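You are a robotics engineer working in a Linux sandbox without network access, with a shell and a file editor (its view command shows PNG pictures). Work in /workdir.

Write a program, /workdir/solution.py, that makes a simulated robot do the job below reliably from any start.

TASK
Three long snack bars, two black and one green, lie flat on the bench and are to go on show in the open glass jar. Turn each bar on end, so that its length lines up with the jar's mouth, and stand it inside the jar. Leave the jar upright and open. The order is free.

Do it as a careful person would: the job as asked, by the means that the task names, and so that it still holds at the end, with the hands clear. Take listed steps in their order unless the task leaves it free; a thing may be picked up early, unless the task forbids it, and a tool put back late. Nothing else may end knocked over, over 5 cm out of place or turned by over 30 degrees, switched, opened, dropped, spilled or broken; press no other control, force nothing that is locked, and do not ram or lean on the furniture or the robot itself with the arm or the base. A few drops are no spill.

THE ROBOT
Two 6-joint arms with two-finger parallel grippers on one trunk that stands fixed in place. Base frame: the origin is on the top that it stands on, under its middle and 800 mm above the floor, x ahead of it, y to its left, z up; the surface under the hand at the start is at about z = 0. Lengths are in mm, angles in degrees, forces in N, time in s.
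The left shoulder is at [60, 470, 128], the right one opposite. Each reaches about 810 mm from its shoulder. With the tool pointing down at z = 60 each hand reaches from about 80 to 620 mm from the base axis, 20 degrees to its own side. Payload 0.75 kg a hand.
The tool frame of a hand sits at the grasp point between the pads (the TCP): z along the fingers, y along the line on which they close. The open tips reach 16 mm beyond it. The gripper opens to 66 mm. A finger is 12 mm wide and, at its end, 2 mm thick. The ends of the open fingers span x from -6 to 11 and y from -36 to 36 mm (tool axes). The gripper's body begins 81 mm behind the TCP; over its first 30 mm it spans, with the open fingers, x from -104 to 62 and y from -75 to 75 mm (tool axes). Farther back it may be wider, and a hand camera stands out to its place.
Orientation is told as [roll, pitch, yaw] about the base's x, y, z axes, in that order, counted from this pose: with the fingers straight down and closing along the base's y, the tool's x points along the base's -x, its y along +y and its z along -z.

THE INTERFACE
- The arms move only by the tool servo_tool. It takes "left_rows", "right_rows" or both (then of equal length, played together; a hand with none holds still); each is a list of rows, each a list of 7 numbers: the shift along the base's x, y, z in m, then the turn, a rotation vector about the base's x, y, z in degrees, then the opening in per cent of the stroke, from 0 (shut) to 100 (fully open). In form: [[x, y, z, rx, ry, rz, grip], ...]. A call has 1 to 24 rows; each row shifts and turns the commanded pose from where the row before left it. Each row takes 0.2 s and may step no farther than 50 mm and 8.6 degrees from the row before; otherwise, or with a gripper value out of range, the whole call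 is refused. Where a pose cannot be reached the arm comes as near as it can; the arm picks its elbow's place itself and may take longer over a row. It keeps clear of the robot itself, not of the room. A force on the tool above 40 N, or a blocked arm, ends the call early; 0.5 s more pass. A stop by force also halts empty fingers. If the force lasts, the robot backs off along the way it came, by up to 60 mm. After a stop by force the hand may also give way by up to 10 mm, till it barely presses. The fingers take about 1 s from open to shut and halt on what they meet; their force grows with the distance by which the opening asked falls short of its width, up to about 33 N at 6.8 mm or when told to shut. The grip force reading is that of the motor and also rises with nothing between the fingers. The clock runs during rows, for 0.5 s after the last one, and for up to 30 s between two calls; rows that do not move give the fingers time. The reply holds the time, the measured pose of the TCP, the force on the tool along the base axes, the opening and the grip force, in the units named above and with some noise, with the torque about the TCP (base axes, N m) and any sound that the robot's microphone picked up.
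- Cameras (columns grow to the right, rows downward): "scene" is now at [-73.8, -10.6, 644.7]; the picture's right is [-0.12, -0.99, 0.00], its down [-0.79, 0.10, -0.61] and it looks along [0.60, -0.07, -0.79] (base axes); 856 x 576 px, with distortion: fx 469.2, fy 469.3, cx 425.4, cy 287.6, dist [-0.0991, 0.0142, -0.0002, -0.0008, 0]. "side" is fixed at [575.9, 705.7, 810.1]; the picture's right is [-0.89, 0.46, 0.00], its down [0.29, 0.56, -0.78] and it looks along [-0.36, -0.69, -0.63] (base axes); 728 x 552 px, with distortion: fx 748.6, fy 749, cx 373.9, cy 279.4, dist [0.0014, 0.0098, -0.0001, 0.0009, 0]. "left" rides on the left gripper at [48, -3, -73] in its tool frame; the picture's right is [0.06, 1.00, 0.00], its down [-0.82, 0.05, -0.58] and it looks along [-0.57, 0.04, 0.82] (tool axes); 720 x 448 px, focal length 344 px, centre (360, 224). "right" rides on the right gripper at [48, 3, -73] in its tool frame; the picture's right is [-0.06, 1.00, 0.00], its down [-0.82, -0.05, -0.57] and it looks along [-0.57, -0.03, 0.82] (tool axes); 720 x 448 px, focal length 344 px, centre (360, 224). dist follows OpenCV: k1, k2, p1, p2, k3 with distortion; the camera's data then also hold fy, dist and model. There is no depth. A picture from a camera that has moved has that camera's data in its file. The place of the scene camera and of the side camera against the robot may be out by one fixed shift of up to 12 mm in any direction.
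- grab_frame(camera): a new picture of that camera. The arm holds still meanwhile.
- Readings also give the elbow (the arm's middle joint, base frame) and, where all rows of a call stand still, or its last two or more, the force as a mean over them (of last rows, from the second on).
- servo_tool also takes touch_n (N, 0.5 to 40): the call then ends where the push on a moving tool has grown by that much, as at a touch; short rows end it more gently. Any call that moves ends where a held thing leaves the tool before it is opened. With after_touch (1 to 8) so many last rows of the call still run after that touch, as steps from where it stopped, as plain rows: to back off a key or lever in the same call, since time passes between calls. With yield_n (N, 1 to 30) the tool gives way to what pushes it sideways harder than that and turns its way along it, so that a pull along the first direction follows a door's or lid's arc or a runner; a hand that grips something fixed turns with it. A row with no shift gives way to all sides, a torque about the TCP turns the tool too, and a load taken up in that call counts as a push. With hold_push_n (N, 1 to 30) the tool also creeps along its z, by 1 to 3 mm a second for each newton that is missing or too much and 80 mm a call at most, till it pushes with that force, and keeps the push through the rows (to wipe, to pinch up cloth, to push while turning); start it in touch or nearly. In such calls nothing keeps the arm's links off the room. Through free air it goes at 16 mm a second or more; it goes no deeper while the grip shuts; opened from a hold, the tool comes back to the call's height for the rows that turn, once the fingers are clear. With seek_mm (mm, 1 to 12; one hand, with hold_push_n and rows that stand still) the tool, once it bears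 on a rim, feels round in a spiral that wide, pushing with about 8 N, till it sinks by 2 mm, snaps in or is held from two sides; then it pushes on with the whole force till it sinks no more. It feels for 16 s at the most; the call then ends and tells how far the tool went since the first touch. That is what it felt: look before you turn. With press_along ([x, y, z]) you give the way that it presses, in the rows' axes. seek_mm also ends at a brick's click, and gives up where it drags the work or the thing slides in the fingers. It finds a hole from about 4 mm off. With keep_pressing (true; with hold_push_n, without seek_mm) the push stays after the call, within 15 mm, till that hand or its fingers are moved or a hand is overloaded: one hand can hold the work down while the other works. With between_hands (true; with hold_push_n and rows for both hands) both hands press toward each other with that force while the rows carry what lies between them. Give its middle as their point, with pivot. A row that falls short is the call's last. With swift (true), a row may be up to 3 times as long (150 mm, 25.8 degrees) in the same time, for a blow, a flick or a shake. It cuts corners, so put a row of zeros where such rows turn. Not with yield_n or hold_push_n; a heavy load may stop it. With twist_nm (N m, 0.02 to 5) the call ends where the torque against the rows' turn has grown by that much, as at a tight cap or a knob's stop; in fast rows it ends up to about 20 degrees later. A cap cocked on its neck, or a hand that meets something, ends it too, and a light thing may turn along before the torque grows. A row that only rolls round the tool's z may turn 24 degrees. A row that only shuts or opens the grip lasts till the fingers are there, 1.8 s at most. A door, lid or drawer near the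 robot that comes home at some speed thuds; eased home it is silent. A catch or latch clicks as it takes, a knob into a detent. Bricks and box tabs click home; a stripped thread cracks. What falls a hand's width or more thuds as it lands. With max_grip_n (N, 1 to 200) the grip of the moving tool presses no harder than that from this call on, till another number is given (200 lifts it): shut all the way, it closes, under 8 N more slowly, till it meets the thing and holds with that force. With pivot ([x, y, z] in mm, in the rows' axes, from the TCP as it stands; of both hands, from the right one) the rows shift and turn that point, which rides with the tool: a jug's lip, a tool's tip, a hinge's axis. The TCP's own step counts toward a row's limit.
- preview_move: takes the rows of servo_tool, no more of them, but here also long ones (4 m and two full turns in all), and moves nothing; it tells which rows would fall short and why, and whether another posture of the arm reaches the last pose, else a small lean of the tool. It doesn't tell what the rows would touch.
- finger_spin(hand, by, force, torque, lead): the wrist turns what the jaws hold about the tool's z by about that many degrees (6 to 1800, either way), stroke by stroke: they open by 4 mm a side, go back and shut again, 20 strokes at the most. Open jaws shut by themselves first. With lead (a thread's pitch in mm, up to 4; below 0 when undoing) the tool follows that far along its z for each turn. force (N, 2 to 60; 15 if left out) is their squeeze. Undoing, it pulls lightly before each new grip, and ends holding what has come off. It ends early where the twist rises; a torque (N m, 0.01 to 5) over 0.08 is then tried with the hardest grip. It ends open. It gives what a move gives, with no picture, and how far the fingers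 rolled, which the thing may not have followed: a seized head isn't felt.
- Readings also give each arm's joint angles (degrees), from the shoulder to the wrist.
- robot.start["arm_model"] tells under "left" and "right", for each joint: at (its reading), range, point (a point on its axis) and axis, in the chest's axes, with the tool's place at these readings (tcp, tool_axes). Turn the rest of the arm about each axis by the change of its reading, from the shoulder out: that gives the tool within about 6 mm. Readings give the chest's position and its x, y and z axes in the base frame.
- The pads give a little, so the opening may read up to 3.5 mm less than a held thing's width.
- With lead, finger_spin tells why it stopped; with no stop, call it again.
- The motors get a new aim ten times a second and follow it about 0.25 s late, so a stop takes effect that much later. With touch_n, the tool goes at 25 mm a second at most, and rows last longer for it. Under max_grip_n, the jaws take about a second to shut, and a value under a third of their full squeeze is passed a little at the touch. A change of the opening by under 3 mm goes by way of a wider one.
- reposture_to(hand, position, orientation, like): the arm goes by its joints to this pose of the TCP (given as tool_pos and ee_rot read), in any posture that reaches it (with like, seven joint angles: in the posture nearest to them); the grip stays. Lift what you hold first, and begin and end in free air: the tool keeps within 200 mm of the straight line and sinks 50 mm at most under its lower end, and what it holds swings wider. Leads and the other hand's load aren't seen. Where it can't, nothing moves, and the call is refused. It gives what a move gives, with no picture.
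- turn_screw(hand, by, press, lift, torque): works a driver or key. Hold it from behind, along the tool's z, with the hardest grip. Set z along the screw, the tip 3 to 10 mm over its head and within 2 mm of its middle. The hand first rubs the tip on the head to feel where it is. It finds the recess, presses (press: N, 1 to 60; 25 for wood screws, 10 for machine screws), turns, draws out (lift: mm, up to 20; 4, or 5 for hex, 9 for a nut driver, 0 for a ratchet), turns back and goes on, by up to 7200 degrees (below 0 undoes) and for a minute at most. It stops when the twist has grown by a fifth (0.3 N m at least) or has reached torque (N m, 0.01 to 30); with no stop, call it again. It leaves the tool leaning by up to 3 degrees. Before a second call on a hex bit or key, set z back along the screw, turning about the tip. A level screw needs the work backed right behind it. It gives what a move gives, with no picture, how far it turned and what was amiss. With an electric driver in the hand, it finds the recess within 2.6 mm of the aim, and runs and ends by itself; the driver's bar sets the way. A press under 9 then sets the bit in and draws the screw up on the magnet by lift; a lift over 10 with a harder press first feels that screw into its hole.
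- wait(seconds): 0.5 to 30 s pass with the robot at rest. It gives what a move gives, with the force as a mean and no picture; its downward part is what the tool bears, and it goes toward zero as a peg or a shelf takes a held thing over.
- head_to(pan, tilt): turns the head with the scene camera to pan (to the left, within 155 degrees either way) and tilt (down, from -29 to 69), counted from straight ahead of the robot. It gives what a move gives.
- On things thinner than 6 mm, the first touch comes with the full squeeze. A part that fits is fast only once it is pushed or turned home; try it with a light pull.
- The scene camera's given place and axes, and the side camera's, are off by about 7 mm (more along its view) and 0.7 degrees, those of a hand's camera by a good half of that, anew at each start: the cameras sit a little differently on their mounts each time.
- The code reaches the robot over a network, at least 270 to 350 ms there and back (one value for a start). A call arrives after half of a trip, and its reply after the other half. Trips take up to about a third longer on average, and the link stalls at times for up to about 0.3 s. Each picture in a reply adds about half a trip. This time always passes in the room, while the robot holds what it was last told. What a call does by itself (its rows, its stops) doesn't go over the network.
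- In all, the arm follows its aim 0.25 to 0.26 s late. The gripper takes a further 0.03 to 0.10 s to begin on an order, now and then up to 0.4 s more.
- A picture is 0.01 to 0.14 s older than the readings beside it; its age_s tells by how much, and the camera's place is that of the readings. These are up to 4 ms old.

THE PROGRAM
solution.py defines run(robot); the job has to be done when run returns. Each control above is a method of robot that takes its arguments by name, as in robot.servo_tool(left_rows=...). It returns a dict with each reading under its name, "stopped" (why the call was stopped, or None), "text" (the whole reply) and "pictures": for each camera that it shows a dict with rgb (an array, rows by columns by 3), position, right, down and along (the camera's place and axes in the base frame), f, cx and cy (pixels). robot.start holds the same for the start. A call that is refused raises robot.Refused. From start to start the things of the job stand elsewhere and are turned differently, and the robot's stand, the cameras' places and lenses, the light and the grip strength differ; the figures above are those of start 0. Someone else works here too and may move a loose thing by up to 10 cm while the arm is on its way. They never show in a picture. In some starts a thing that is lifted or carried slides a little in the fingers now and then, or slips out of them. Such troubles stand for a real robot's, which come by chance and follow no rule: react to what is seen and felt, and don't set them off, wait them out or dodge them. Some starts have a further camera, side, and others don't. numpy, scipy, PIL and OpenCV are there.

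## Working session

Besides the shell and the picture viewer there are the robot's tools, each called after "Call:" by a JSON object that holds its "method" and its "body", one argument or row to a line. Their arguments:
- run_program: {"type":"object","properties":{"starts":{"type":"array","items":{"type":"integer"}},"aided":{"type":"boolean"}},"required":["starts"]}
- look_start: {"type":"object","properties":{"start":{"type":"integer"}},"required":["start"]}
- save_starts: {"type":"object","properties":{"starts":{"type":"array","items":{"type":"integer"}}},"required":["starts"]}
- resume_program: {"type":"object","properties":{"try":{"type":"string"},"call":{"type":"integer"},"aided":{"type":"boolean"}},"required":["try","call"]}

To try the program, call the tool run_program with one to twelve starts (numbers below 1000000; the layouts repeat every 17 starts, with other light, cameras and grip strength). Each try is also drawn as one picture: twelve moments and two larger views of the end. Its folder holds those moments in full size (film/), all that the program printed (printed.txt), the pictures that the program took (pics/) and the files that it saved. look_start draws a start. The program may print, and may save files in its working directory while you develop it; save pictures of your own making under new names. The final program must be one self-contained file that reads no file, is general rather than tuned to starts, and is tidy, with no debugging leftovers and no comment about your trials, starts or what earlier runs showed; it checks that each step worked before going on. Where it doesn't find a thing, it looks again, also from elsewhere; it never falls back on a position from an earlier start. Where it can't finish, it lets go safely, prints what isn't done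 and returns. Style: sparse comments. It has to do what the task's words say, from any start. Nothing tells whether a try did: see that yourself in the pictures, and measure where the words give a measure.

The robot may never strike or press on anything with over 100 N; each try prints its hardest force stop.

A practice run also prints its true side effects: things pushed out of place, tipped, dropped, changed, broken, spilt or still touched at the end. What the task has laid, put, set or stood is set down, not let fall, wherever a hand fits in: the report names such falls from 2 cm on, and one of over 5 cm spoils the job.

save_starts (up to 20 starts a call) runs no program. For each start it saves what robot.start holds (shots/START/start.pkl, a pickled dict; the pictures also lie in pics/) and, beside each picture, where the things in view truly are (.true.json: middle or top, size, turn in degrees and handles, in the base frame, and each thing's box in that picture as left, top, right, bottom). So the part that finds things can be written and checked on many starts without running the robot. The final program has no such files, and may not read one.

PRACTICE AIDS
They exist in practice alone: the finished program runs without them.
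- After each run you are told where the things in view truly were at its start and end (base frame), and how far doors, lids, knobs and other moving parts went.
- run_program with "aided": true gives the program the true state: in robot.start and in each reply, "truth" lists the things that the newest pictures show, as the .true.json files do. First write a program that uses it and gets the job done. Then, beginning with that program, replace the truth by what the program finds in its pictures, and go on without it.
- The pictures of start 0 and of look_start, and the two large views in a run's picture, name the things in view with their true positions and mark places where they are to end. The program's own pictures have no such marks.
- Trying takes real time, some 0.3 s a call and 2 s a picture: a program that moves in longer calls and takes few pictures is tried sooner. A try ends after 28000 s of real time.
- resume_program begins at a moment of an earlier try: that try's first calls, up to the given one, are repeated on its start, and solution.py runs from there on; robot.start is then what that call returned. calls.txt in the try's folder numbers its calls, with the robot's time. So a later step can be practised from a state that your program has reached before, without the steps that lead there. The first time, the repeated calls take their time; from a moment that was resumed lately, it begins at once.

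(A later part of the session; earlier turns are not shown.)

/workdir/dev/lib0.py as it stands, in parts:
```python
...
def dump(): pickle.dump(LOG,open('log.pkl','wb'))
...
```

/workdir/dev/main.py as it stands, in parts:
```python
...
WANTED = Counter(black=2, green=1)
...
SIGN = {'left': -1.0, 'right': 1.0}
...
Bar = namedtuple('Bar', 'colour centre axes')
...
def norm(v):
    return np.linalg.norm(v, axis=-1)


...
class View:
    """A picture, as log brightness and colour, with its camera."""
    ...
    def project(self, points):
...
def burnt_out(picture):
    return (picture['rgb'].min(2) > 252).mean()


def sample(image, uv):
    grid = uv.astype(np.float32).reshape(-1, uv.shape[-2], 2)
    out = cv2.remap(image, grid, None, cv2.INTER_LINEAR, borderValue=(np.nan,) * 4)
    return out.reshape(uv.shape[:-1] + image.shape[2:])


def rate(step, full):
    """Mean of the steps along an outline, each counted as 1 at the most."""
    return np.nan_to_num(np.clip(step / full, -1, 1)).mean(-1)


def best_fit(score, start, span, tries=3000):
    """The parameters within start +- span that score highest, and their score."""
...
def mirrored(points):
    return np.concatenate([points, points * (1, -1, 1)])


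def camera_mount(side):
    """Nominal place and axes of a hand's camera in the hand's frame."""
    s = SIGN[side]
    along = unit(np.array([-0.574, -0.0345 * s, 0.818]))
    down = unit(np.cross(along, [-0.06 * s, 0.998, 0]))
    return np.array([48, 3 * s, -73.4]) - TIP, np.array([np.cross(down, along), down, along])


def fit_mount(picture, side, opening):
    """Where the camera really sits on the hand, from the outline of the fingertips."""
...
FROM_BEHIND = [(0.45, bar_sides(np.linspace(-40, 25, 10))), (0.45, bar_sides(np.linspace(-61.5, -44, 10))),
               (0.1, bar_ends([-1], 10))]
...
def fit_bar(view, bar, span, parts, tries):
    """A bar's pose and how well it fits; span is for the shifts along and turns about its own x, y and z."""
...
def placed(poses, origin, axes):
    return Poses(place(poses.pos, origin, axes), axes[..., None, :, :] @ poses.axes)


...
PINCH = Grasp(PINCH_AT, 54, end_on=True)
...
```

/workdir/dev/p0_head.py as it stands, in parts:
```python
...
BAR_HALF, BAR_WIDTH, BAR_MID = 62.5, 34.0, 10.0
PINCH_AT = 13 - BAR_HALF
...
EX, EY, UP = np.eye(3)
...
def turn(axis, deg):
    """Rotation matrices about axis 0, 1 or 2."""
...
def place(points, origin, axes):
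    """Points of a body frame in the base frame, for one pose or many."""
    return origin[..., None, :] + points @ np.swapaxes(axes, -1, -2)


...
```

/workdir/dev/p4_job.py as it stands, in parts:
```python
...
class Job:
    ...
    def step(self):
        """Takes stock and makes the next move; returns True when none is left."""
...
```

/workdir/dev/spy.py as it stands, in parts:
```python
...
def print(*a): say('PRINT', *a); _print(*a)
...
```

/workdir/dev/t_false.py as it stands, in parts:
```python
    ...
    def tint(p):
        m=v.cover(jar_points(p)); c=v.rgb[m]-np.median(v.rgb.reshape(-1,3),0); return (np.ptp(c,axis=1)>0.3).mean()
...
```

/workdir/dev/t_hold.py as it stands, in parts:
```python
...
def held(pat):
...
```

```bash
cd /workdir && python3 -c "
from PIL import Image
d='runs/049_start2060/'
n=['film/01_19s','film/02_36s','film/03_67s','pics/029_scene','film/05_116s','film/06_137s']
im=Image.new('RGB',(1712,1728))
for i,k in enumerate(n):
    a=Image.open(d+k+'.png'); print(a.size)
    im.paste(a.resize((856,576)),(856*(i%2),576*(i//2)))
im.save('dev/look2060c.png')
"
```

```text
(640, 400)
(640, 400)
(640, 400)
(856, 576)
(640, 400)
(640, 400)
```

View /workdir/dev/look2060c.png

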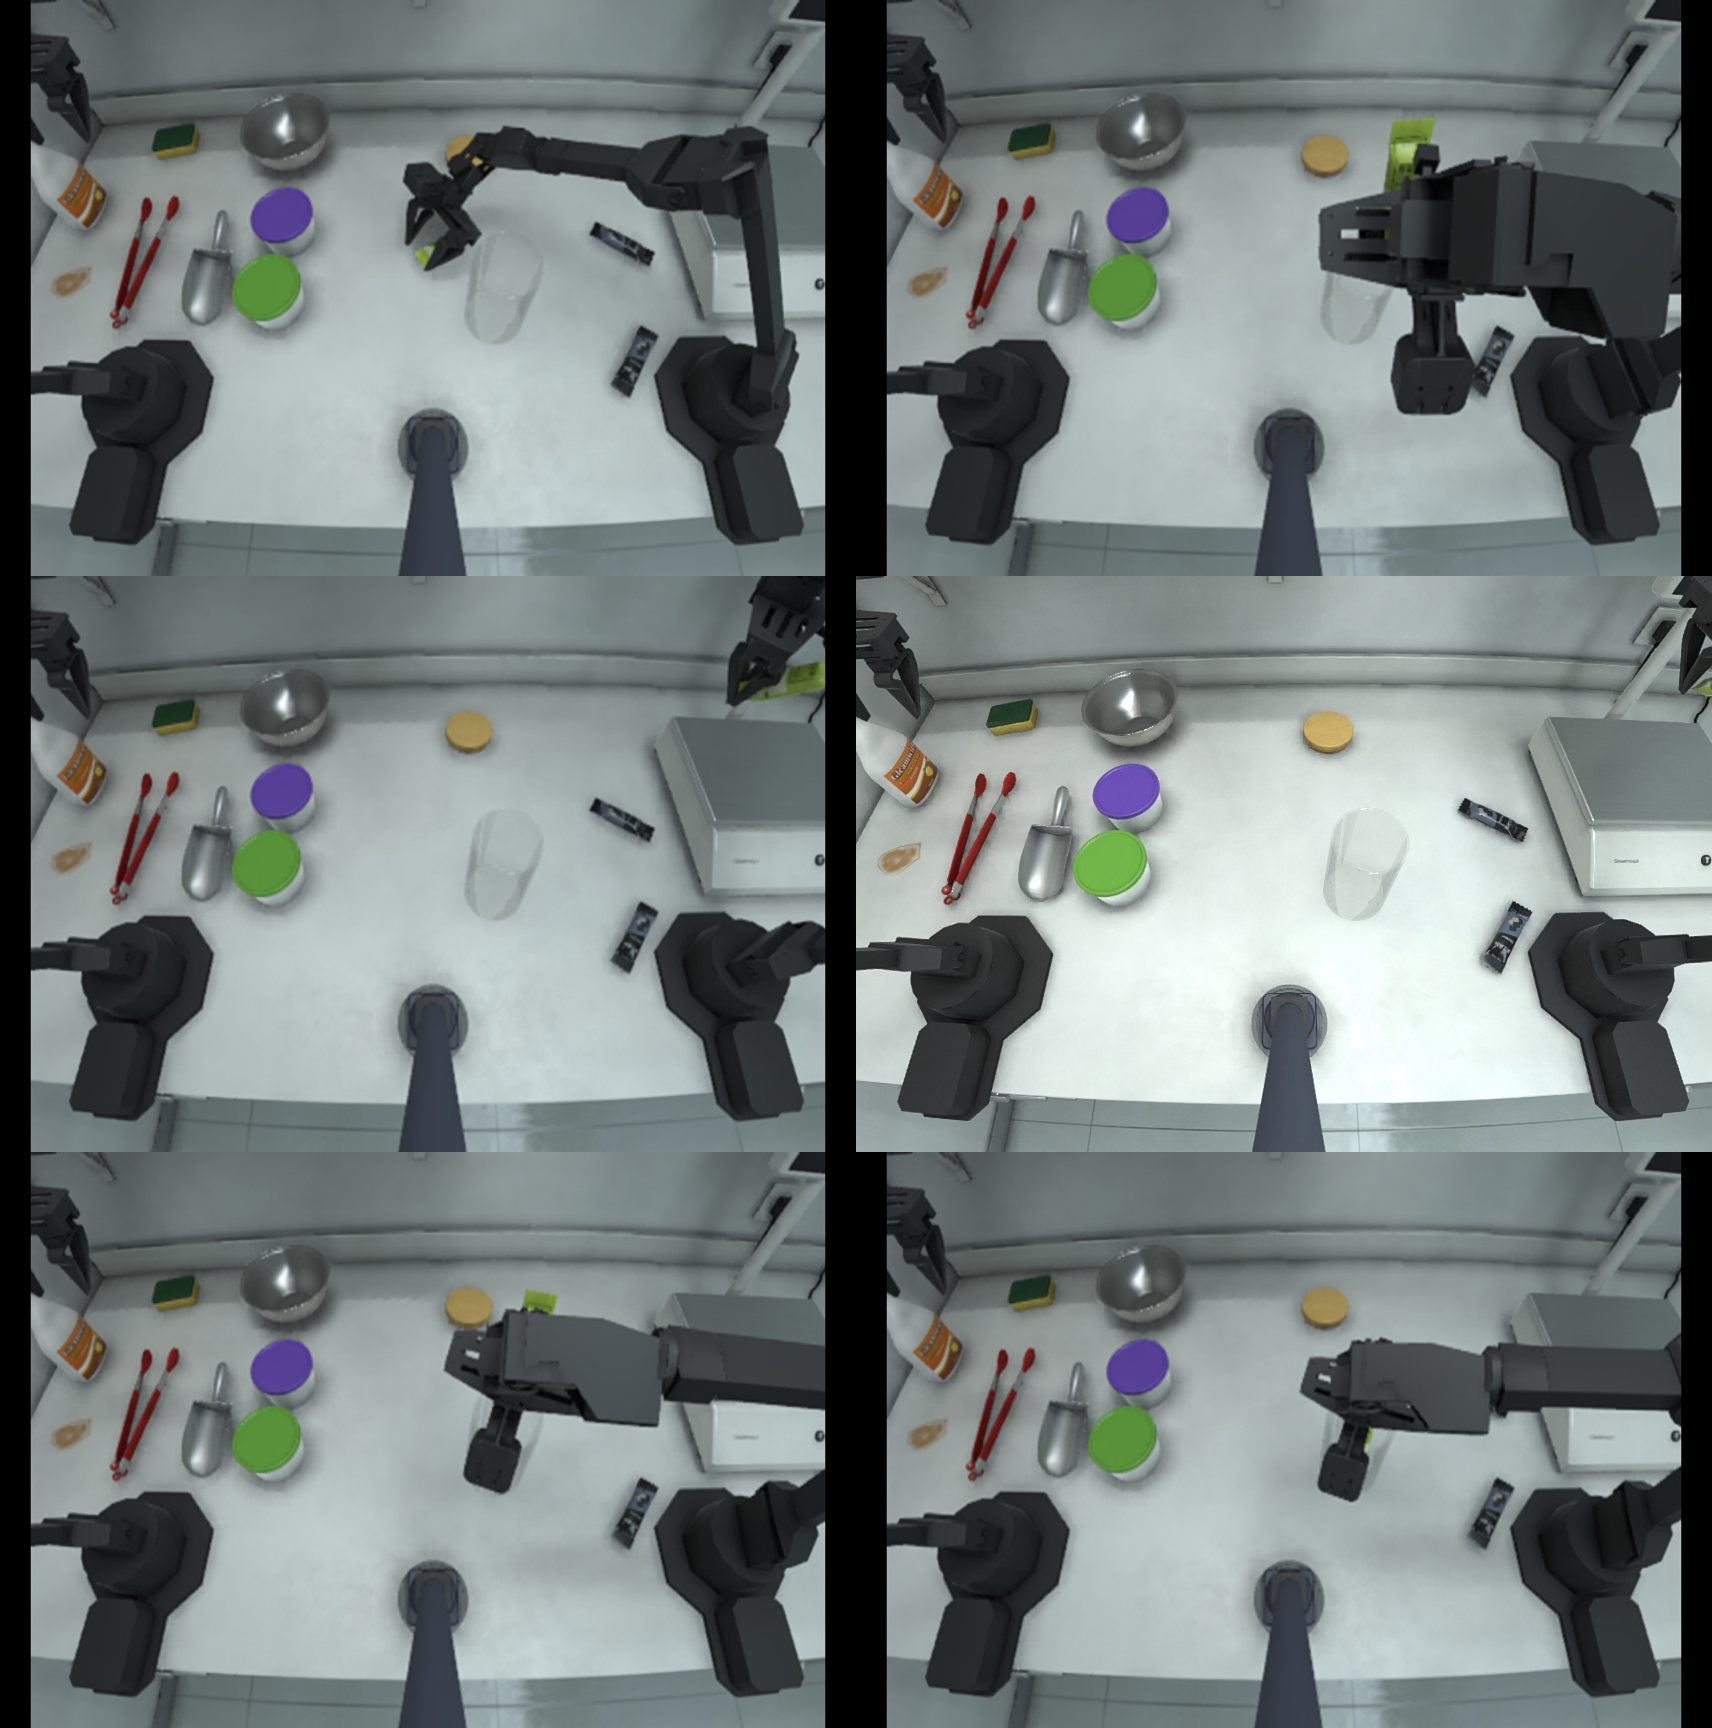

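```bash
cd /workdir; python3 -c "
from PIL import Image
d='runs/049_start2060/'
n=['pics/003_scene','film/01_19s','pics/009_right','pics/014_right','pics/090_right','pics/093_right']
im=Image.new('RGB',(1440,1344))
for i,k in enumerate(n):
    a=Image.open(d+k+'.png')
    if 'film' in k: a=a.crop((23,0,617,400))
    im.paste(a.resize((720,448)),(720*(i%2),448*(i//2)))
im.save('dev/look2060d.png')
"; cat dev/logs.py dev/t_false.py dev/t_false2.py dev/t_moved5.py; cat runs/049_start2060/pics/009_right.json
```

```text
import pickle,glob,os,sys,time
exec(open('main.py').read())
np.set_printoptions(suppress=True,precision=0,linewidth=200)
def cases(kind,pat='0[1-9][0-9]_*'):
    for d in sorted(glob.glob('/workdir/runs/'+pat)):
        if not os.path.exists(d+'/log.pkl'): continue
        C,L=pickle.load(open(d+'/log.pkl','rb'))
        for e in L:
            if e[0]!=kind: continue
            (cam,p),=C[e[1]-1][2]['pictures'].items()
            p=dict(p,rgb=cv2.imread(f'{d}/my_{e[1]:03d}_{cam}.png')[:,:,::-1])
            yield os.path.basename(d),e,p,C
import pickle,glob,json,numpy as np,sys
from multiprocessing import Pool
from main import *
def one(f):
    S=pickle.load(open(f,'rb')); v=View(S['pictures']['scene'])
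    ys=np.arange(-480,481,3.0); P=np.concatenate([np.stack([x+0*ys,ys,0*ys],1) for x in np.arange(60,600,3.0)])
    sc=np.concatenate([jar_silhouette(v,r) for r in np.split(P,180)])
    a=P[sc.argmax()]; far=norm(P-a)>60; b=P[far][sc[far].argmax()]
    qa=best_fit(lambda x:jar_silhouette(v,x),a,[6,6,0],1000)[1]; qb=best_fit(lambda x:jar_silhouette(v,x),b,[6,6,0],1000)[1]
    near=far&(norm(P-a)<150)
    def tint(p):
        m=v.cover(jar_points(p)); c=v.rgb[m]-np.median(v.rgb.reshape(-1,3),0); return (np.ptp(c,axis=1)>0.3).mean()
    return f.split('/')[-2],qa,qb,sc[near].max(),b[:2],tint(a),tint(b)
if __name__=='__main__':
    R=Pool(2).map(one,sorted(glob.glob('../shots/*/start.pkl')))
    print('jar',np.sort([r[1] for r in R]).round(2)[:8],'false',np.sort([r[2] for r in R]).round(2)[-8:],'near',np.sort([r[3] for r in R]).round(2)[-5:])
    print('tint jar',np.sort([r[5] for r in R]).round(2)[-8:])
    for r in sorted(R,key=lambda r:r[1]-r[2])[:8]: print(r[0],np.round(r[1:4],2),r[4],np.round(r[5:],2))
    for r in sorted(R,key=lambda r:-r[2])[:8]: print(r[0],np.round(r[1:4],2),r[4],np.round(r[5:],2))
import pickle,glob,json,numpy as np,sys,os
from multiprocessing import Pool
from main import *
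def cases():
    for f in sorted(glob.glob('../shots/*/start.pkl')): yield ('shot',f,None)
    for f in sorted(glob.glob('../runs/02[468]*/log.pkl')+glob.glob('../runs/030*/log.pkl')):
        C,L=pickle.load(open(f,'rb'))
        idx=[i for i,c in enumerate(C) if 'scene' in c[2]['pictures'] and os.path.exists(f[:-7]+f'my_{i+1:03d}_scene.png')]
        if idx:
            for i in (idx[0],idx[len(idx)//2],idx[-1]): yield ('run',f[:-7]+f'my_{i+1:03d}_scene.png',C[i][2]['pictures']['scene'])
def load(c):
    if c[0]=='shot': return View(pickle.load(open(c[1],'rb'))['pictures']['scene'])
    return View(dict(c[2],rgb=cv2.imread(c[1])[:,:,::-1].copy()))
def terms(view, base, col):
    away = flat(base - view.pos); axes = turn(2, azimuth(away))
    edge = 90 + np.degrees(np.arcsin(np.clip(JAR_OUT / norm(away).mean(), 0, 0.3)))
    far, near = heading(np.linspace(-edge, edge, 14)), heading(np.linspace(edge, 360 - edge, 14))
    sides = mirrored(np.tile(heading(edge), (12, 1)))
    heights = np.r_[[JAR_TOP] * 14, [0] * 14, np.tile(np.linspace(8, JAR_TOP - 8, 12), 2)]
    outward = np.concatenate([far, near, sides])
    points = place(JAR_OUT * outward + heights[:, None] * UP, base, axes)
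    st=view.step(view.dark, points, place(outward, 0 * base, axes), (1.2, 2.2))
    on=np.nan_to_num(sample(col,view.project(points)))
    inn=np.nan_to_num(sample(col,view.project(place(0.6*JAR_OUT * outward + heights[:, None] * UP, base, axes))))
    return np.stack([glass(st,.05),glass(st*(1-on),.05),glass(st*(1-inn),.05),glass(st,.05)-0.6*inn.mean(-1)],-1)
def one(c):
    v=load(c); col=(np.ptp(v.rgb-np.median(v.rgb,(0,1)),axis=2)>0.3).astype(np.float32)
    ys=np.arange(-480,481,3.0); P=np.concatenate([np.stack([x+0*ys,ys,0*ys],1) for x in np.arange(60,600,3.0)])
    sc=np.concatenate([terms(v,r,col) for r in np.split(P,180)])
    a=P[sc[:,0].argmax()]; far=norm(P-a)>130; out=[]
    for k in range(4):
        b=P[far][sc[far,k].argmax()]
        out.append([best_fit(lambda x:terms(v,x,col)[:,k],p,[6,6,0],1000)[1] for p in (a,b)]+list(b[:2]))
    return c[1][3:],np.array(out)
if __name__=='__main__':
    R=Pool(2).map(one,list(cases())); print(len(R))
    A=np.array([r[1] for r in R])
    for k in range(4):
        d=A[:,k,0]-A[:,k,1]; i=d.argmin()
        print(k,'jar',np.sort(A[:,k,0]).round(2)[:6],'false',np.sort(A[:,k,1]).round(2)[-6:],'gap',np.sort(d).round(2)[:6],R[i][0],A[i,k,2:])
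from fake import *
B=pickle.load(open('/tmp/bad0.pkl','rb'))+pickle.load(open('/tmp/bad1.pkl','rb')); B=sorted(B,key=lambda b:b[0])[int(sys.argv[1])::2]
for i,c,p,az in B:
    f=Fake(i); old=min([b for b in f.bars if b.colour==c],key=lambda b:norm(b.centre-p))
    f.bars=[b for b in f.bars if b is not old]+[Bar(c,p,turn(2,az))]; go(f,f'{i} {p[:2]} {az%180:.0f}')
{"position": [412.8, -91.0, 75.1], "right": [-0.8568, -0.5144, 0.0361], "down": [0.0263, 0.0265, 0.9993], "along": [-0.515, 0.8572, -0.0091], "f": 344.1, "cx": 360.0, "cy": 224.0, "age_s": 0.026}
```

View /workdir/dev/look2060d.png

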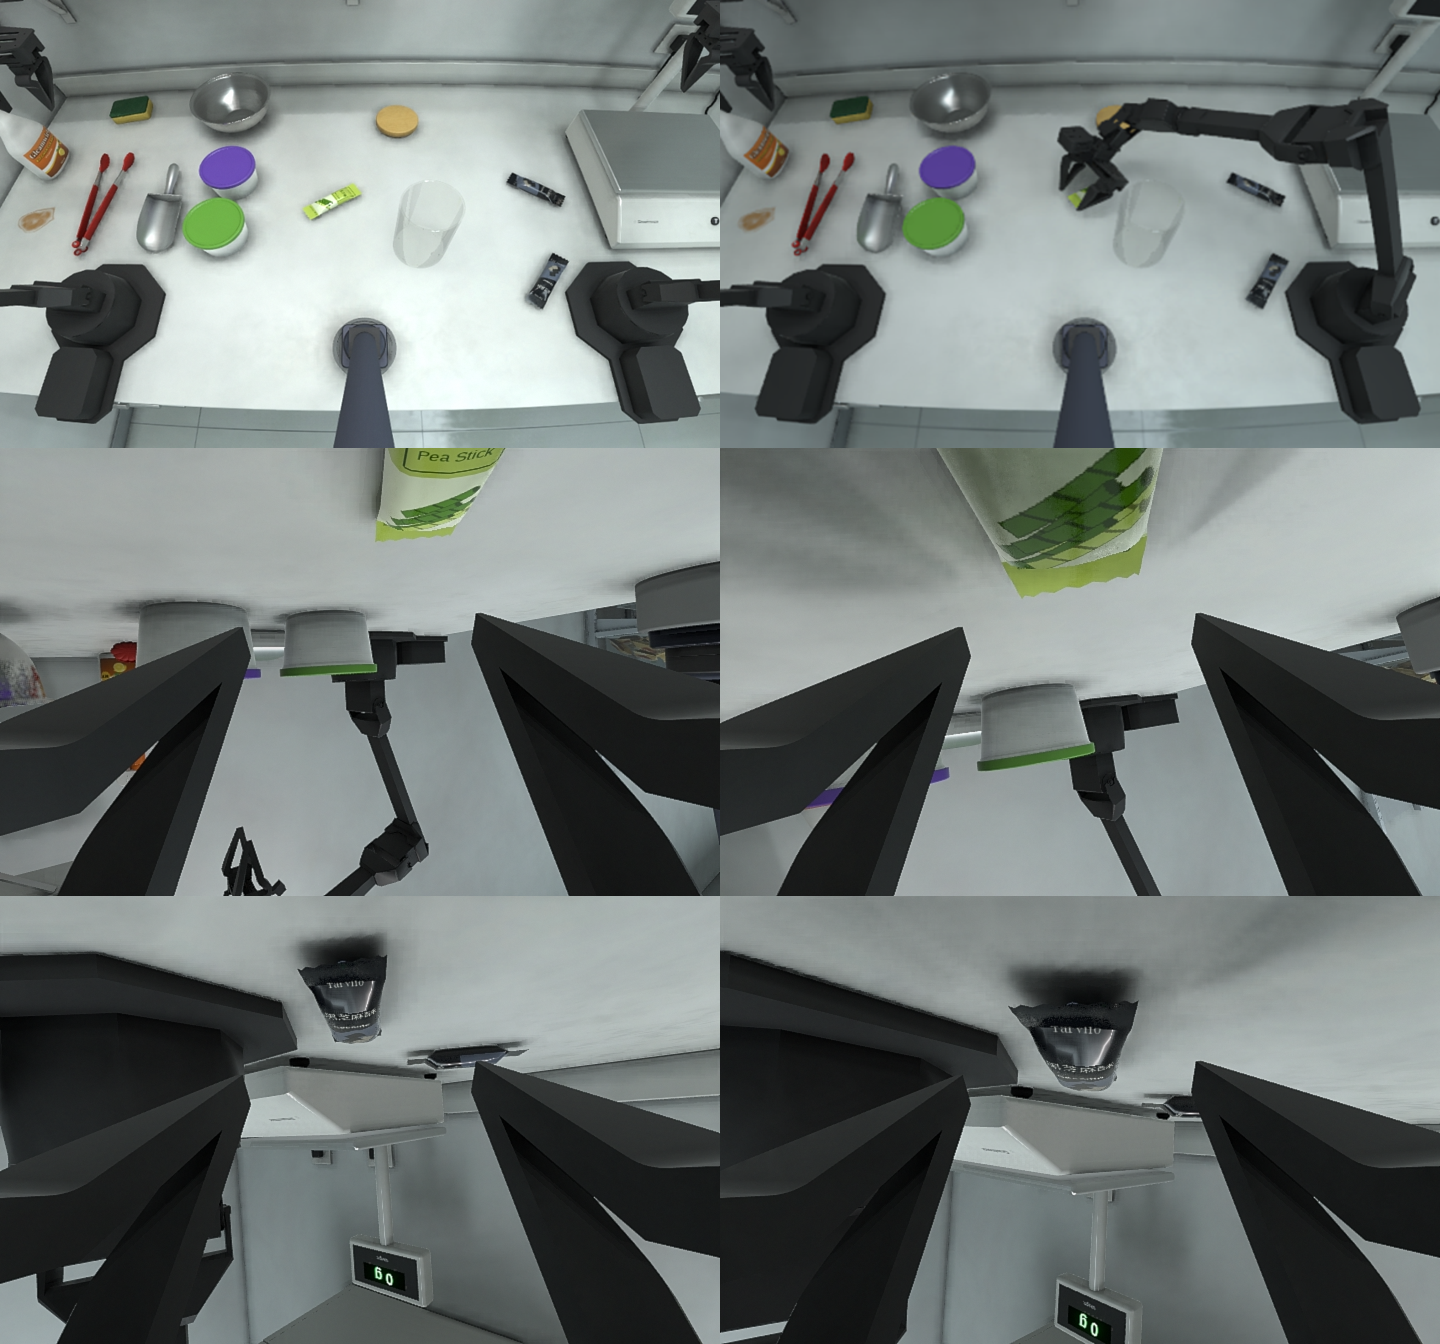

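```bash
cd /workdir/dev && nproc && cat > t_sight.py <<'EOF'
"""Refits every stored end-on picture, in the frame of the planned bar."""
import glob, json, pickle, os, sys
from multiprocessing import Pool
from main import *
def pics(d):
    for f in sorted(glob.glob(d + '/pics/*.json')):
        if f.endswith('true.json'): continue
        side = f[:-5].split('_')[-1]
        if side in SIGN:
            yield f[:-5], side, json.load(open(f))
def load(f, p): return dict(p, rgb=cv2.imread(f + '.png')[:, :, ::-1].copy())
def view_at(picture, side, mount, pos, axes):
    return View(picture, pos + axes @ mount, camera_mount(side)[1] @ axes.T)
def one(d):
    out = []
    for f, side, p in pics(d):
        z = p['position'][2]
        if z < 110 and abs(p['along'][2]) < 0.25:
            picture = load(f, p)
            mount, q = fit_mount(picture, side, 66)
            last = out[-1] if out else None
            second = bool(last and last['stage'] == 1 and last['side'] == side and int(os.path.basename(f)[:3]) - int(os.path.basename(last['f'])[:3]) < 7 and norm(np.array(p['position']) - last['p']['position']) > 5)
            stage = 2 if second else 1
            if last and norm(np.array(p['position']) - last['p']['position']) < 1.5: stage = last['stage']
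            view = view_at(picture, side, mount, PINCH.poses.pos[stage], PINCH.poses.axes[stage])
            fits = {c: fit_bar(view, Bar(c, np.zeros(3), np.eye(3)), [46, 46, 28, 8, 9, 13] if stage == 1 else [12, 12, 10, 5, 6, 6], FROM_BEHIND, 30000 if stage == 1 else 8000) for c in WANTED}
            out.append(dict(f=f, side=side, p=p, mount=mount, stage=stage, fits={c: (tuple(b), q) for c, (b, q) in fits.items()}))
    return out
if __name__ == '__main__':
    dirs = sorted(d for pat in sys.argv[2:] for d in glob.glob('../runs/' + pat))
    print(len(dirs))
    R = sum(Pool(2).map(one, dirs, 1), [])
    pickle.dump(R, open(sys.argv[1], 'wb')); print(len(R))
EOF
ls ../runs | cut -c1-3 | uniq -c | tr '\n' ' '; time timeout 560 python3 t_sight.py /tmp/s1.pkl '048*' '049*'
```

```text
2
      1 002       1 003       1 004       1 005       1 006       1 007       1 008       1 009       1 013       1 014       6 015       1 016       1 017       8 018       7 019       1 020       2 021       1 022       2 023      10 024       1 025      10 026       1 027       6 028       1 029       4 030       9 031       1 032       2 033       8 034       1 035      10 036      10 037       1 038       1 039       1 040       5 041       2 042       4 043       6 044       8 045       4 046      10 047      10 048      10 049 20
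137
real	1m0.150s
user	1m53.060s
sys	0m0.562s
```

```bash
cd /workdir/dev && time timeout 570 python3 t_sight.py /tmp/s2.pkl '024*' '026*' '028*' '030*' '031*' '034*' '036*' '037*' '041*' '04[3-7]*'
```

```text
104
293
real	2m8.122s
user	4m6.814s
sys	0m0.815s
```

```bash
cd /workdir/dev && cat > t_sight2.py <<'EOF'
from t_sight import *
R = pickle.load(open('/tmp/s1.pkl','rb')) + pickle.load(open('/tmp/s2.pkl','rb'))
def feats(r):
    view = view_at(load(r['f'], r['p']), r['side'], r['mount'], PINCH.poses.pos[r['stage']], PINCH.poses.axes[r['stage']])
    out = {}
    for c, (b, q) in r['fits'].items():
        b = Bar(*b)
        def col(pts): return sample(view.rgb, view.project(place(np.array(pts, float), b.centre, b.axes)))
        body = col([[x, y, 10 * min(1, (62.5 + x) / 25)] for x in range(-58, 30, 6) for y in range(-8, 9, 4)])
        beside = col([[x, y, -10] for x in range(-70, -20, 6) for y in (-34, -28, 28, 34)])
        behind = col([[x, y, -10] for x in (-62, -66, -70, -74) for y in range(-10, 11, 4)])
        out[c] = dict(q=q, body=body, beside=beside, behind=behind, off=norm(placed(PINCH.poses, b.centre, b.axes).pos[3] - PINCH.poses.pos[3]))
    return out
if __name__ == '__main__':
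    F = Pool(2).map(feats, R)
    pickle.dump((R, F), open('/tmp/sf.pkl', 'wb'))
    for r, f in zip(R, F):
        if '2060' in r['f']: print(r['f'], r['stage'], {c: (round(v['q'], 2), round(v['off'])) for c, v in f.items()})
    for st in (1, 2):
        Q = np.array([[f['black']['q'], f['green']['q']] for r, f in zip(R, F) if r['stage'] == st])
        print(st, len(Q)); print(np.histogram2d(Q[:, 0], Q[:, 1], [np.arange(0, 1.3, .1), np.arange(0, 1.6, .1)])[0].astype(int))
EOF
python3 t_sight2.py
```

```text
../runs/049_start2060/pics/009_right 1 {'black': (np.float64(0.38), 30), 'green': (np.float64(0.59), 31)}
../runs/049_start2060/pics/014_right 2 {'black': (np.float64(0.26), 11), 'green': (np.float64(0.58), 10)}
../runs/049_start2060/pics/090_right 1 {'black': (np.float64(1.05), 7), 'green': (np.float64(0.12), 51)}
../runs/049_start2060/pics/093_right 2 {'black': (np.float64(1.01), 2), 'green': (np.float64(0.06), 10)}
../runs/049_start2060/pics/150_right 1 {'black': (np.float64(0.92), 7), 'green': (np.float64(0.1), 58)}
../runs/049_start2060/pics/152_right 2 {'black': (np.float64(0.96), 4), 'green': (np.float64(0.06), 16)}
1 228
[[ 0  0  0  0  0  0  0  0  0  0  0  0  0  0  0]
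 [ 0  0  0  0  0  0  0  0  0  0  0  0  0  0  0]
 [ 0  0  0  0  1  0  0  1  1  4  0  1  1  0  0]
 [ 0  0  0  0  0  1  0  2  5  7  1  9  9  3  0]
 [ 0  0  0  0  0  0  0  2  3  2  1  2  1  4  0]
 [ 2  1  0  1  0  0  1  2  4  0  0  0  2  1  0]
 [ 3  0  0  0  0  0  0  0  0  0  0  0  0  0  0]
 [ 0  0  0  0  0  0  0  0  0  0  0  0  0  0  0]
 [11 21 10  1  0  0  0  0  0  0  0  0  0  2  0]
 [11 17  2  0  1  1  0  0  0  0  0  0  0  0  0]
 [54  6  5  4  0  2  0  0  0  0  0  0  0  0  0]
 [ 1  1  0  0  0  0  0  0  0  0  0  0  0  0  0]]
2 202
[[ 5  0  0  0  0  0  0  0  0  0  0  0  0  0  0]
 [ 1  0  0  0  0  0  0  0  0  0  0  0  0  0  0]
 [ 0  0  0  0  0  1  1  3  8  2  0  2  0  0  0]
 [ 0  0  0  0  0  0  3  1  7  3  7  9  1  0  0]
 [ 0  0  0  0  0  0  0  1  3  1  3  7  4  0  0]
 [ 0  0  0  0  0  0  0  0  1  0  0  0  0  0  0]
 [ 0  0  0  0  0  0  0  0  0  0  0  0  0  0  0]
 [ 1  0  0  0  0  0  0  0  0  0  0  0  0  0  0]
 [28  0  0  0  0  0  0  0  0  0  0  0  0  0  0]
 [44  0  0  0  0  0  0  0  0  0  0  0  1  0  0]
 [51  1  0  0  0  0  0  0  0  0  0  0  0  0  0]
 [ 2  0  0  0  0  0  0  0  0  0  0  0  0  0  0]]
```

```bash
cd /workdir/dev && cat > t_sight3.py <<'EOF'
from t_sight import *
R, F = pickle.load(open('/tmp/sf.pkl','rb'))
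np.set_printoptions(precision=2, suppress=True, linewidth=200)
def filled(view, bar):
    back = np.array([[x, y, BAR_MID] for x in range(-30, 31, 5) for y in range(-8, 9, 2)])
    bench = mirrored(np.array([[x, y, -BAR_MID] for x in range(-70, -19, 5) for y in (28, 34)]))
    back, bench = (sample(view.tint[bar.colour], view.project(place(p, bar.centre, bar.axes))) for p in (back, bench))
    return back - np.nanmedian(bench), back - np.nanquantile(bench, .25)
rows = []
for r, f in zip(R, F):
    c = 'black' if f['black']['q'] > f['green']['q'] else 'green'
    if f[c]['q'] < 0.35: continue
    view = view_at(load(r['f'], r['p']), r['side'], r['mount'], PINCH.poses.pos[r['stage']], PINCH.poses.axes[r['stage']])
    b = Bar(*r['fits'][c][0]); d, d2 = filled(view, b)
    rows.append((c, r, view, b, f[c]['q'], f[c]['off'], np.nanmedian(d), np.nanmedian(d2), rate(d2, .4)))
tiles = []
for c in WANTED:
    S = sorted([x for x in rows if x[0] == c], key=lambda x: x[8])
    print(c, len(S))
    for x in S[:14]: print('  ', x[1]['f'][8:], x[1]['stage'], np.array(x[4:]))
    for x in S[:8]:
        im = cv2.imread(x[1]['f'] + '.png')
        for w, (pts, _) in FROM_BEHIND:
            for u in x[2].project(place(pts, x[3].centre, x[3].axes)): cv2.circle(im, tuple(u.astype(int)), 2, (0, 0, 255), -1)
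        im = im[:260, 140:580].copy(); cv2.putText(im, '%s q%.2f o%d f%.2f' % (x[1]['f'][8:21], x[4], x[5], x[8]), (4, 250), 0, .55, (0, 255, 255), 2); tiles.append(im)
cv2.imwrite('/tmp/z.png', np.vstack([np.hstack(tiles[i:i + 4]) for i in range(0, 16, 4)]))
EOF
python3 t_sight3.py 2>&1 | grep -v Warn
```

```text
black 282
   047_start2039/pics/008_left 1 [ 0.57 40.23 -0.12 -0.05  0.04]
   048_start2054/pics/009_left 1 [ 0.59 46.03 -0.04 -0.03  0.11]
   041_start1054/pics/008_right 1 [ 0.51 56.69 -0.01  0.    0.42]
   048_start2056/pics/153_left 2 [0.92 6.13 0.33 0.38 0.54]
   047_start2040/pics/012_right 2 [0.9  6.95 0.3  0.32 0.61]
   048_start2047/pics/011_right 2 [0.9  6.84 0.31 0.34 0.62]
   047_start2046/pics/071_right 2 [0.94 2.95 0.36 0.43 0.63]
   044_start1052/pics/061_right 2 [1.   6.95 0.27 0.31 0.63]
   048_start2052/pics/060_right 2 [0.91 3.5  0.37 0.41 0.63]
   046_start1026/pics/068_right 2 [0.94 2.07 0.37 0.44 0.63]
   046_start1111/pics/078_right 2 [0.93 5.57 0.38 0.42 0.65]
   049_start2064/pics/011_right 2 [0.91 8.05 0.35 0.37 0.66]
   041_start1052/pics/060_right 2 [1.01 6.51 0.28 0.33 0.66]
   044_start2024/pics/273_right 2 [0.96 6.24 0.31 0.35 0.66]
green 142
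   049_start2060/pics/014_right 2 [ 0.58 10.44 -0.01 -0.   -0.01]
   049_start2060/pics/009_right 1 [ 0.59 31.31 -0.01 -0.   -0.  ]
   045_start1020/pics/182_right 2 [0.99 2.06 0.18 0.18 0.51]
   047_start2043/pics/012_right 2 [1.01 1.15 0.18 0.18 0.52]
   044_start1053/pics/173_left 2 [1.08 5.28 0.18 0.18 0.53]
   047_start2040/pics/156_right 2 [1.15 3.   0.22 0.22 0.55]
   043_start1053/pics/049_left 2 [ 0.65 12.63  0.23  0.24  0.56]
   044_start1053/pics/189_left 2 [1.08 4.72 0.22 0.22 0.57]
   047_start2042/pics/155_right 2 [1.14 5.06 0.23 0.23 0.57]
   045_start1037/pics/156_right 2 [1.17 2.29 0.24 0.24 0.58]
   043_start1053/pics/154_left 2 [1.03 3.89 0.23 0.23 0.58]
   044_start1053/pics/053_left 2 [ 0.65 12.74  0.26  0.27  0.59]
   041_start1037/pics/145_right 2 [1.16 3.45 0.24 0.24 0.59]
   048_start2051/pics/176_right 2 [1.14 2.18 0.24 0.25 0.59]
```

View /tmp/z.png

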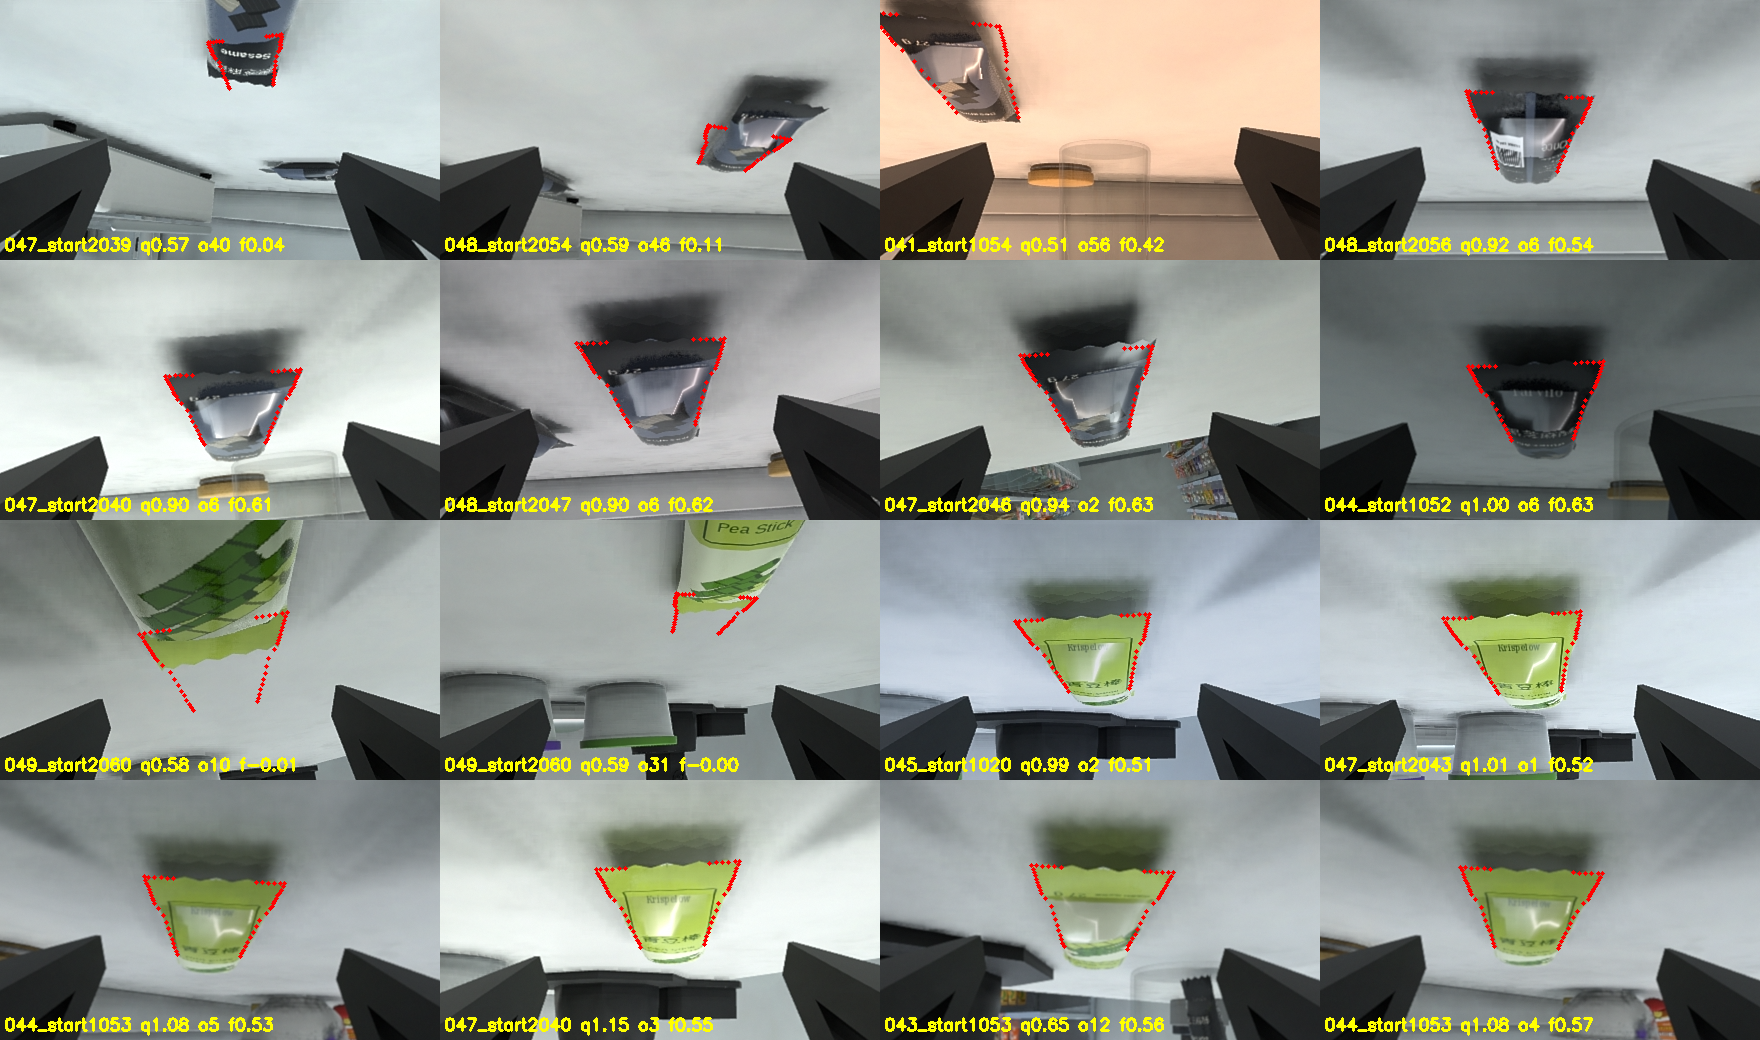

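```bash
cd /workdir/dev && cat > t_held.py <<'EOF'
from t_sight import *
def droop(view, centre, axes):
    background = np.array([[-32, y, z] for y in range(-8, 9, 2) for z in range(20, 30, 2)])
    background = np.median(sample(view.rgb, view.project(place(background, centre, axes))), 0)
    unlike = np.minimum(norm(view.rgb - background), 0.35)
    near_flanks = mirrored(np.linspace([-32, 16.3, 1], [-32, 11.7, 8], 8)), mirrored(np.tile([0, 0.84, 0.55], (8, 1)))
    far_back = np.linspace([32, -7, BAR_MID], [32, 7, BAR_MID], 8), np.tile(UP, (8, 1))
    def parts(x):
        turned = axes @ turn(2, x[:, 5]) @ turn(1, x[:, 4]) @ turn(0, x[:, 3])
        middle = centre + (PINCH_AT * EX + x[:, :3]) @ axes.T - turned @ (PINCH_AT * EX)
        return [rate(view.step(unlike, place(points, middle, turned), place(outward, 0 * middle, turned)), 0.35) for points, outward in (near_flanks, far_back)]
    x, quality = best_fit(lambda x: sum(parts(x)) / 2, np.zeros(6), [0, 2, 6, 8, 10, 8], 6000)
    return x, quality, np.ravel(parts(x[None]))
def one(d):
    out = []; mounts = {s: (camera_mount(s)[0], .55) for s in SIGN}; armed = {}
    for f, side, p in pics(d):
        picture = load(f, p); z = p['position'][2]
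        if z < 110 and abs(p['along'][2]) < 0.25:
            m = fit_mount(picture, side, 66); armed[side] = True
            if m[1] > mounts[side][1]: mounts[side] = m
        elif armed.get(side) and z > 330 and p['along'][2] < -.8 and burnt_out(picture) <= .1:
            if fit_mount(picture, side, 66)[1] > .8: continue
            armed[side] = False
            view = view_at(picture, side, mounts[side][0], np.zeros(3), np.eye(3))
            out.append(dict(f=f, side=side, p=p, mount=mounts[side][0], fit=droop(view, *PINCH.load)))
    return out
if __name__ == '__main__':
    dirs = sorted(d for pat in ['024*', '026*', '028*', '030*', '031*', '034*', '036*', '037*', '041*', '04[3-9]*'] for d in glob.glob('../runs/' + pat))
    R = sum(Pool(2).map(one, dirs, 1), []); pickle.dump(R, open('/tmp/held.pkl', 'wb')); print(len(R))
    np.set_printoptions(precision=2, suppress=True, linewidth=200)
    R.sort(key=lambda r: r['fit'][1]); tiles = []
    print(np.array([r['fit'][1] for r in R]))
    for r in R[:12] + sorted(R[12:], key=lambda r: -abs(r['fit'][0][4]))[:8]:
        print(r['f'][8:], *r['fit'])
        im = cv2.imread(r['f'] + '.png')[60:330, 180:540].copy(); cv2.putText(im, '%s q%.2f d%.0f' % (r['f'][8:21], r['fit'][1], -r['fit'][0][4]), (4, 262), 0, .55, (0, 255, 255), 2); tiles.append(im)
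    cv2.imwrite('/tmp/z.png', np.vstack([np.hstack(tiles[i:i + 5]) for i in range(0, 20, 5)]))
EOF
time python3 t_held.py
```

```text
172
[0.15 0.18 0.23 0.32 0.33 0.33 0.36 0.36 0.39 0.4  0.4  0.46 0.47 0.52 0.52 0.54 0.54 0.59 0.61 0.63 0.64 0.64 0.64 0.66 0.66 0.67 0.67 0.68 0.68 0.69 0.69 0.69 0.7  0.7  0.7  0.71 0.71 0.71 0.71
 0.71 0.71 0.71 0.71 0.71 0.72 0.72 0.72 0.72 0.72 0.72 0.72 0.73 0.73 0.73 0.73 0.73 0.73 0.73 0.73 0.73 0.73 0.74 0.74 0.74 0.74 0.74 0.74 0.74 0.74 0.74 0.74 0.74 0.74 0.74 0.74 0.75 0.75 0.75
 0.75 0.75 0.75 0.75 0.76 0.76 0.76 0.76 0.76 0.76 0.76 0.76 0.76 0.76 0.77 0.77 0.77 0.77 0.77 0.77 0.77 0.78 0.78 0.78 0.78 0.78 0.78 0.78 0.78 0.79 0.79 0.79 0.79 0.79 0.79 0.79 0.79 0.79 0.79
 0.79 0.79 0.79 0.8  0.8  0.8  0.8  0.8  0.8  0.8  0.81 0.81 0.81 0.81 0.81 0.81 0.81 0.82 0.82 0.82 0.82 0.82 0.82 0.82 0.82 0.82 0.83 0.83 0.83 0.83 0.83 0.83 0.83 0.84 0.84 0.84 0.84 0.84 0.84
 0.84 0.84 0.84 0.85 0.85 0.85 0.85 0.86 0.86 0.86 0.86 0.86 0.86 0.86 0.87 0.88]
043_start1053/pics/106_left [ 0.    1.82  0.17 -3.22  5.27  5.5 ] 0.14858147501945496 [0.11 0.18]
044_start1053/pics/020_left [ 0.    1.69 -1.07 -0.51  1.37 -4.24] 0.18399134278297424 [0.17 0.2 ]
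044_start1053/pics/196_left [ 0.    0.06 -0.59 -1.91  1.43  1.7 ] 0.22831717133522034 [0.22 0.24]
043_start1053/pics/018_left [ 0.    1.25  2.75  5.85 -1.07 -5.13] 0.3192923665046692 [0.29 0.35]
041_start1053/pics/138_left [ 0.    0.88  1.41  8.   -0.25 -2.89] 0.3269844949245453 [0.22 0.43]
048_start2056/pics/022_left [ 0.    1.76 -0.96 -2.57  0.56 -5.57] 0.32752740383148193 [0.25 0.41]
041_start1053/pics/041_left [ 0.   -1.96 -0.8  -7.33 -2.34  7.33] 0.3617689609527588 [0.22 0.51]
048_start2056/pics/160_left [ 0.   -0.79 -5.97  5.93  4.39 -5.73] 0.3624013364315033 [0.08 0.65]
041_start1053/pics/078_left [ 0.   -1.06  1.18 -1.5  -4.52  4.1 ] 0.39475297927856445 [0.29 0.5 ]
044_start1053/pics/107_left [ 0.    0.39  0.86  7.62 -1.03 -0.19] 0.4010268449783325 [0.35 0.46]
047_start2039/pics/052_left [ 0.    1.47  3.72  7.99  0.17 -0.49] 0.40345579385757446 [0.17 0.64]
047_start2039/pics/179_left [ 0.    0.49 -2.02  6.06 -0.32 -1.25] 0.4620465934276581 [0.23 0.69]
047_start2040/pics/104_right [ 0.   -0.65  0.99  2.31 -6.37 -1.79] 0.8181463479995728 [0.81 0.82]
043_start1051/pics/110_left [ 0.   -0.09  1.81  5.83 -6.22 -1.53] 0.7802823781967163 [0.83 0.73]
049_start2060/pics/025_right [ 0.    0.19  3.22 -5.04  5.98 -7.49] 0.5208594799041748 [0.18 0.86]
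049_start2065/pics/024_right [ 0.    0.65  1.2  -4.13 -4.97  2.24] 0.7557903528213501 [0.62 0.89]
047_start2045/pics/033_right [ 0.   -1.49  2.92  4.98 -4.94  1.72] 0.7265212535858154 [0.67 0.79]
049_start2066/pics/069_right [ 0.   -0.06  1.52 -0.13 -4.92  0.58] 0.7998082041740417 [0.78 0.82]
048_start2055/pics/129_right [ 0.    0.6  -0.92  4.81  4.85 -6.41] 0.6449077129364014 [0.38 0.91]
048_start2049/pics/023_right [ 0.    0.63  2.58 -7.13 -4.62  1.62] 0.7656067609786987 [0.75 0.78]
real	0m59.925s
user	1m48.530s
sys	0m2.269s
```

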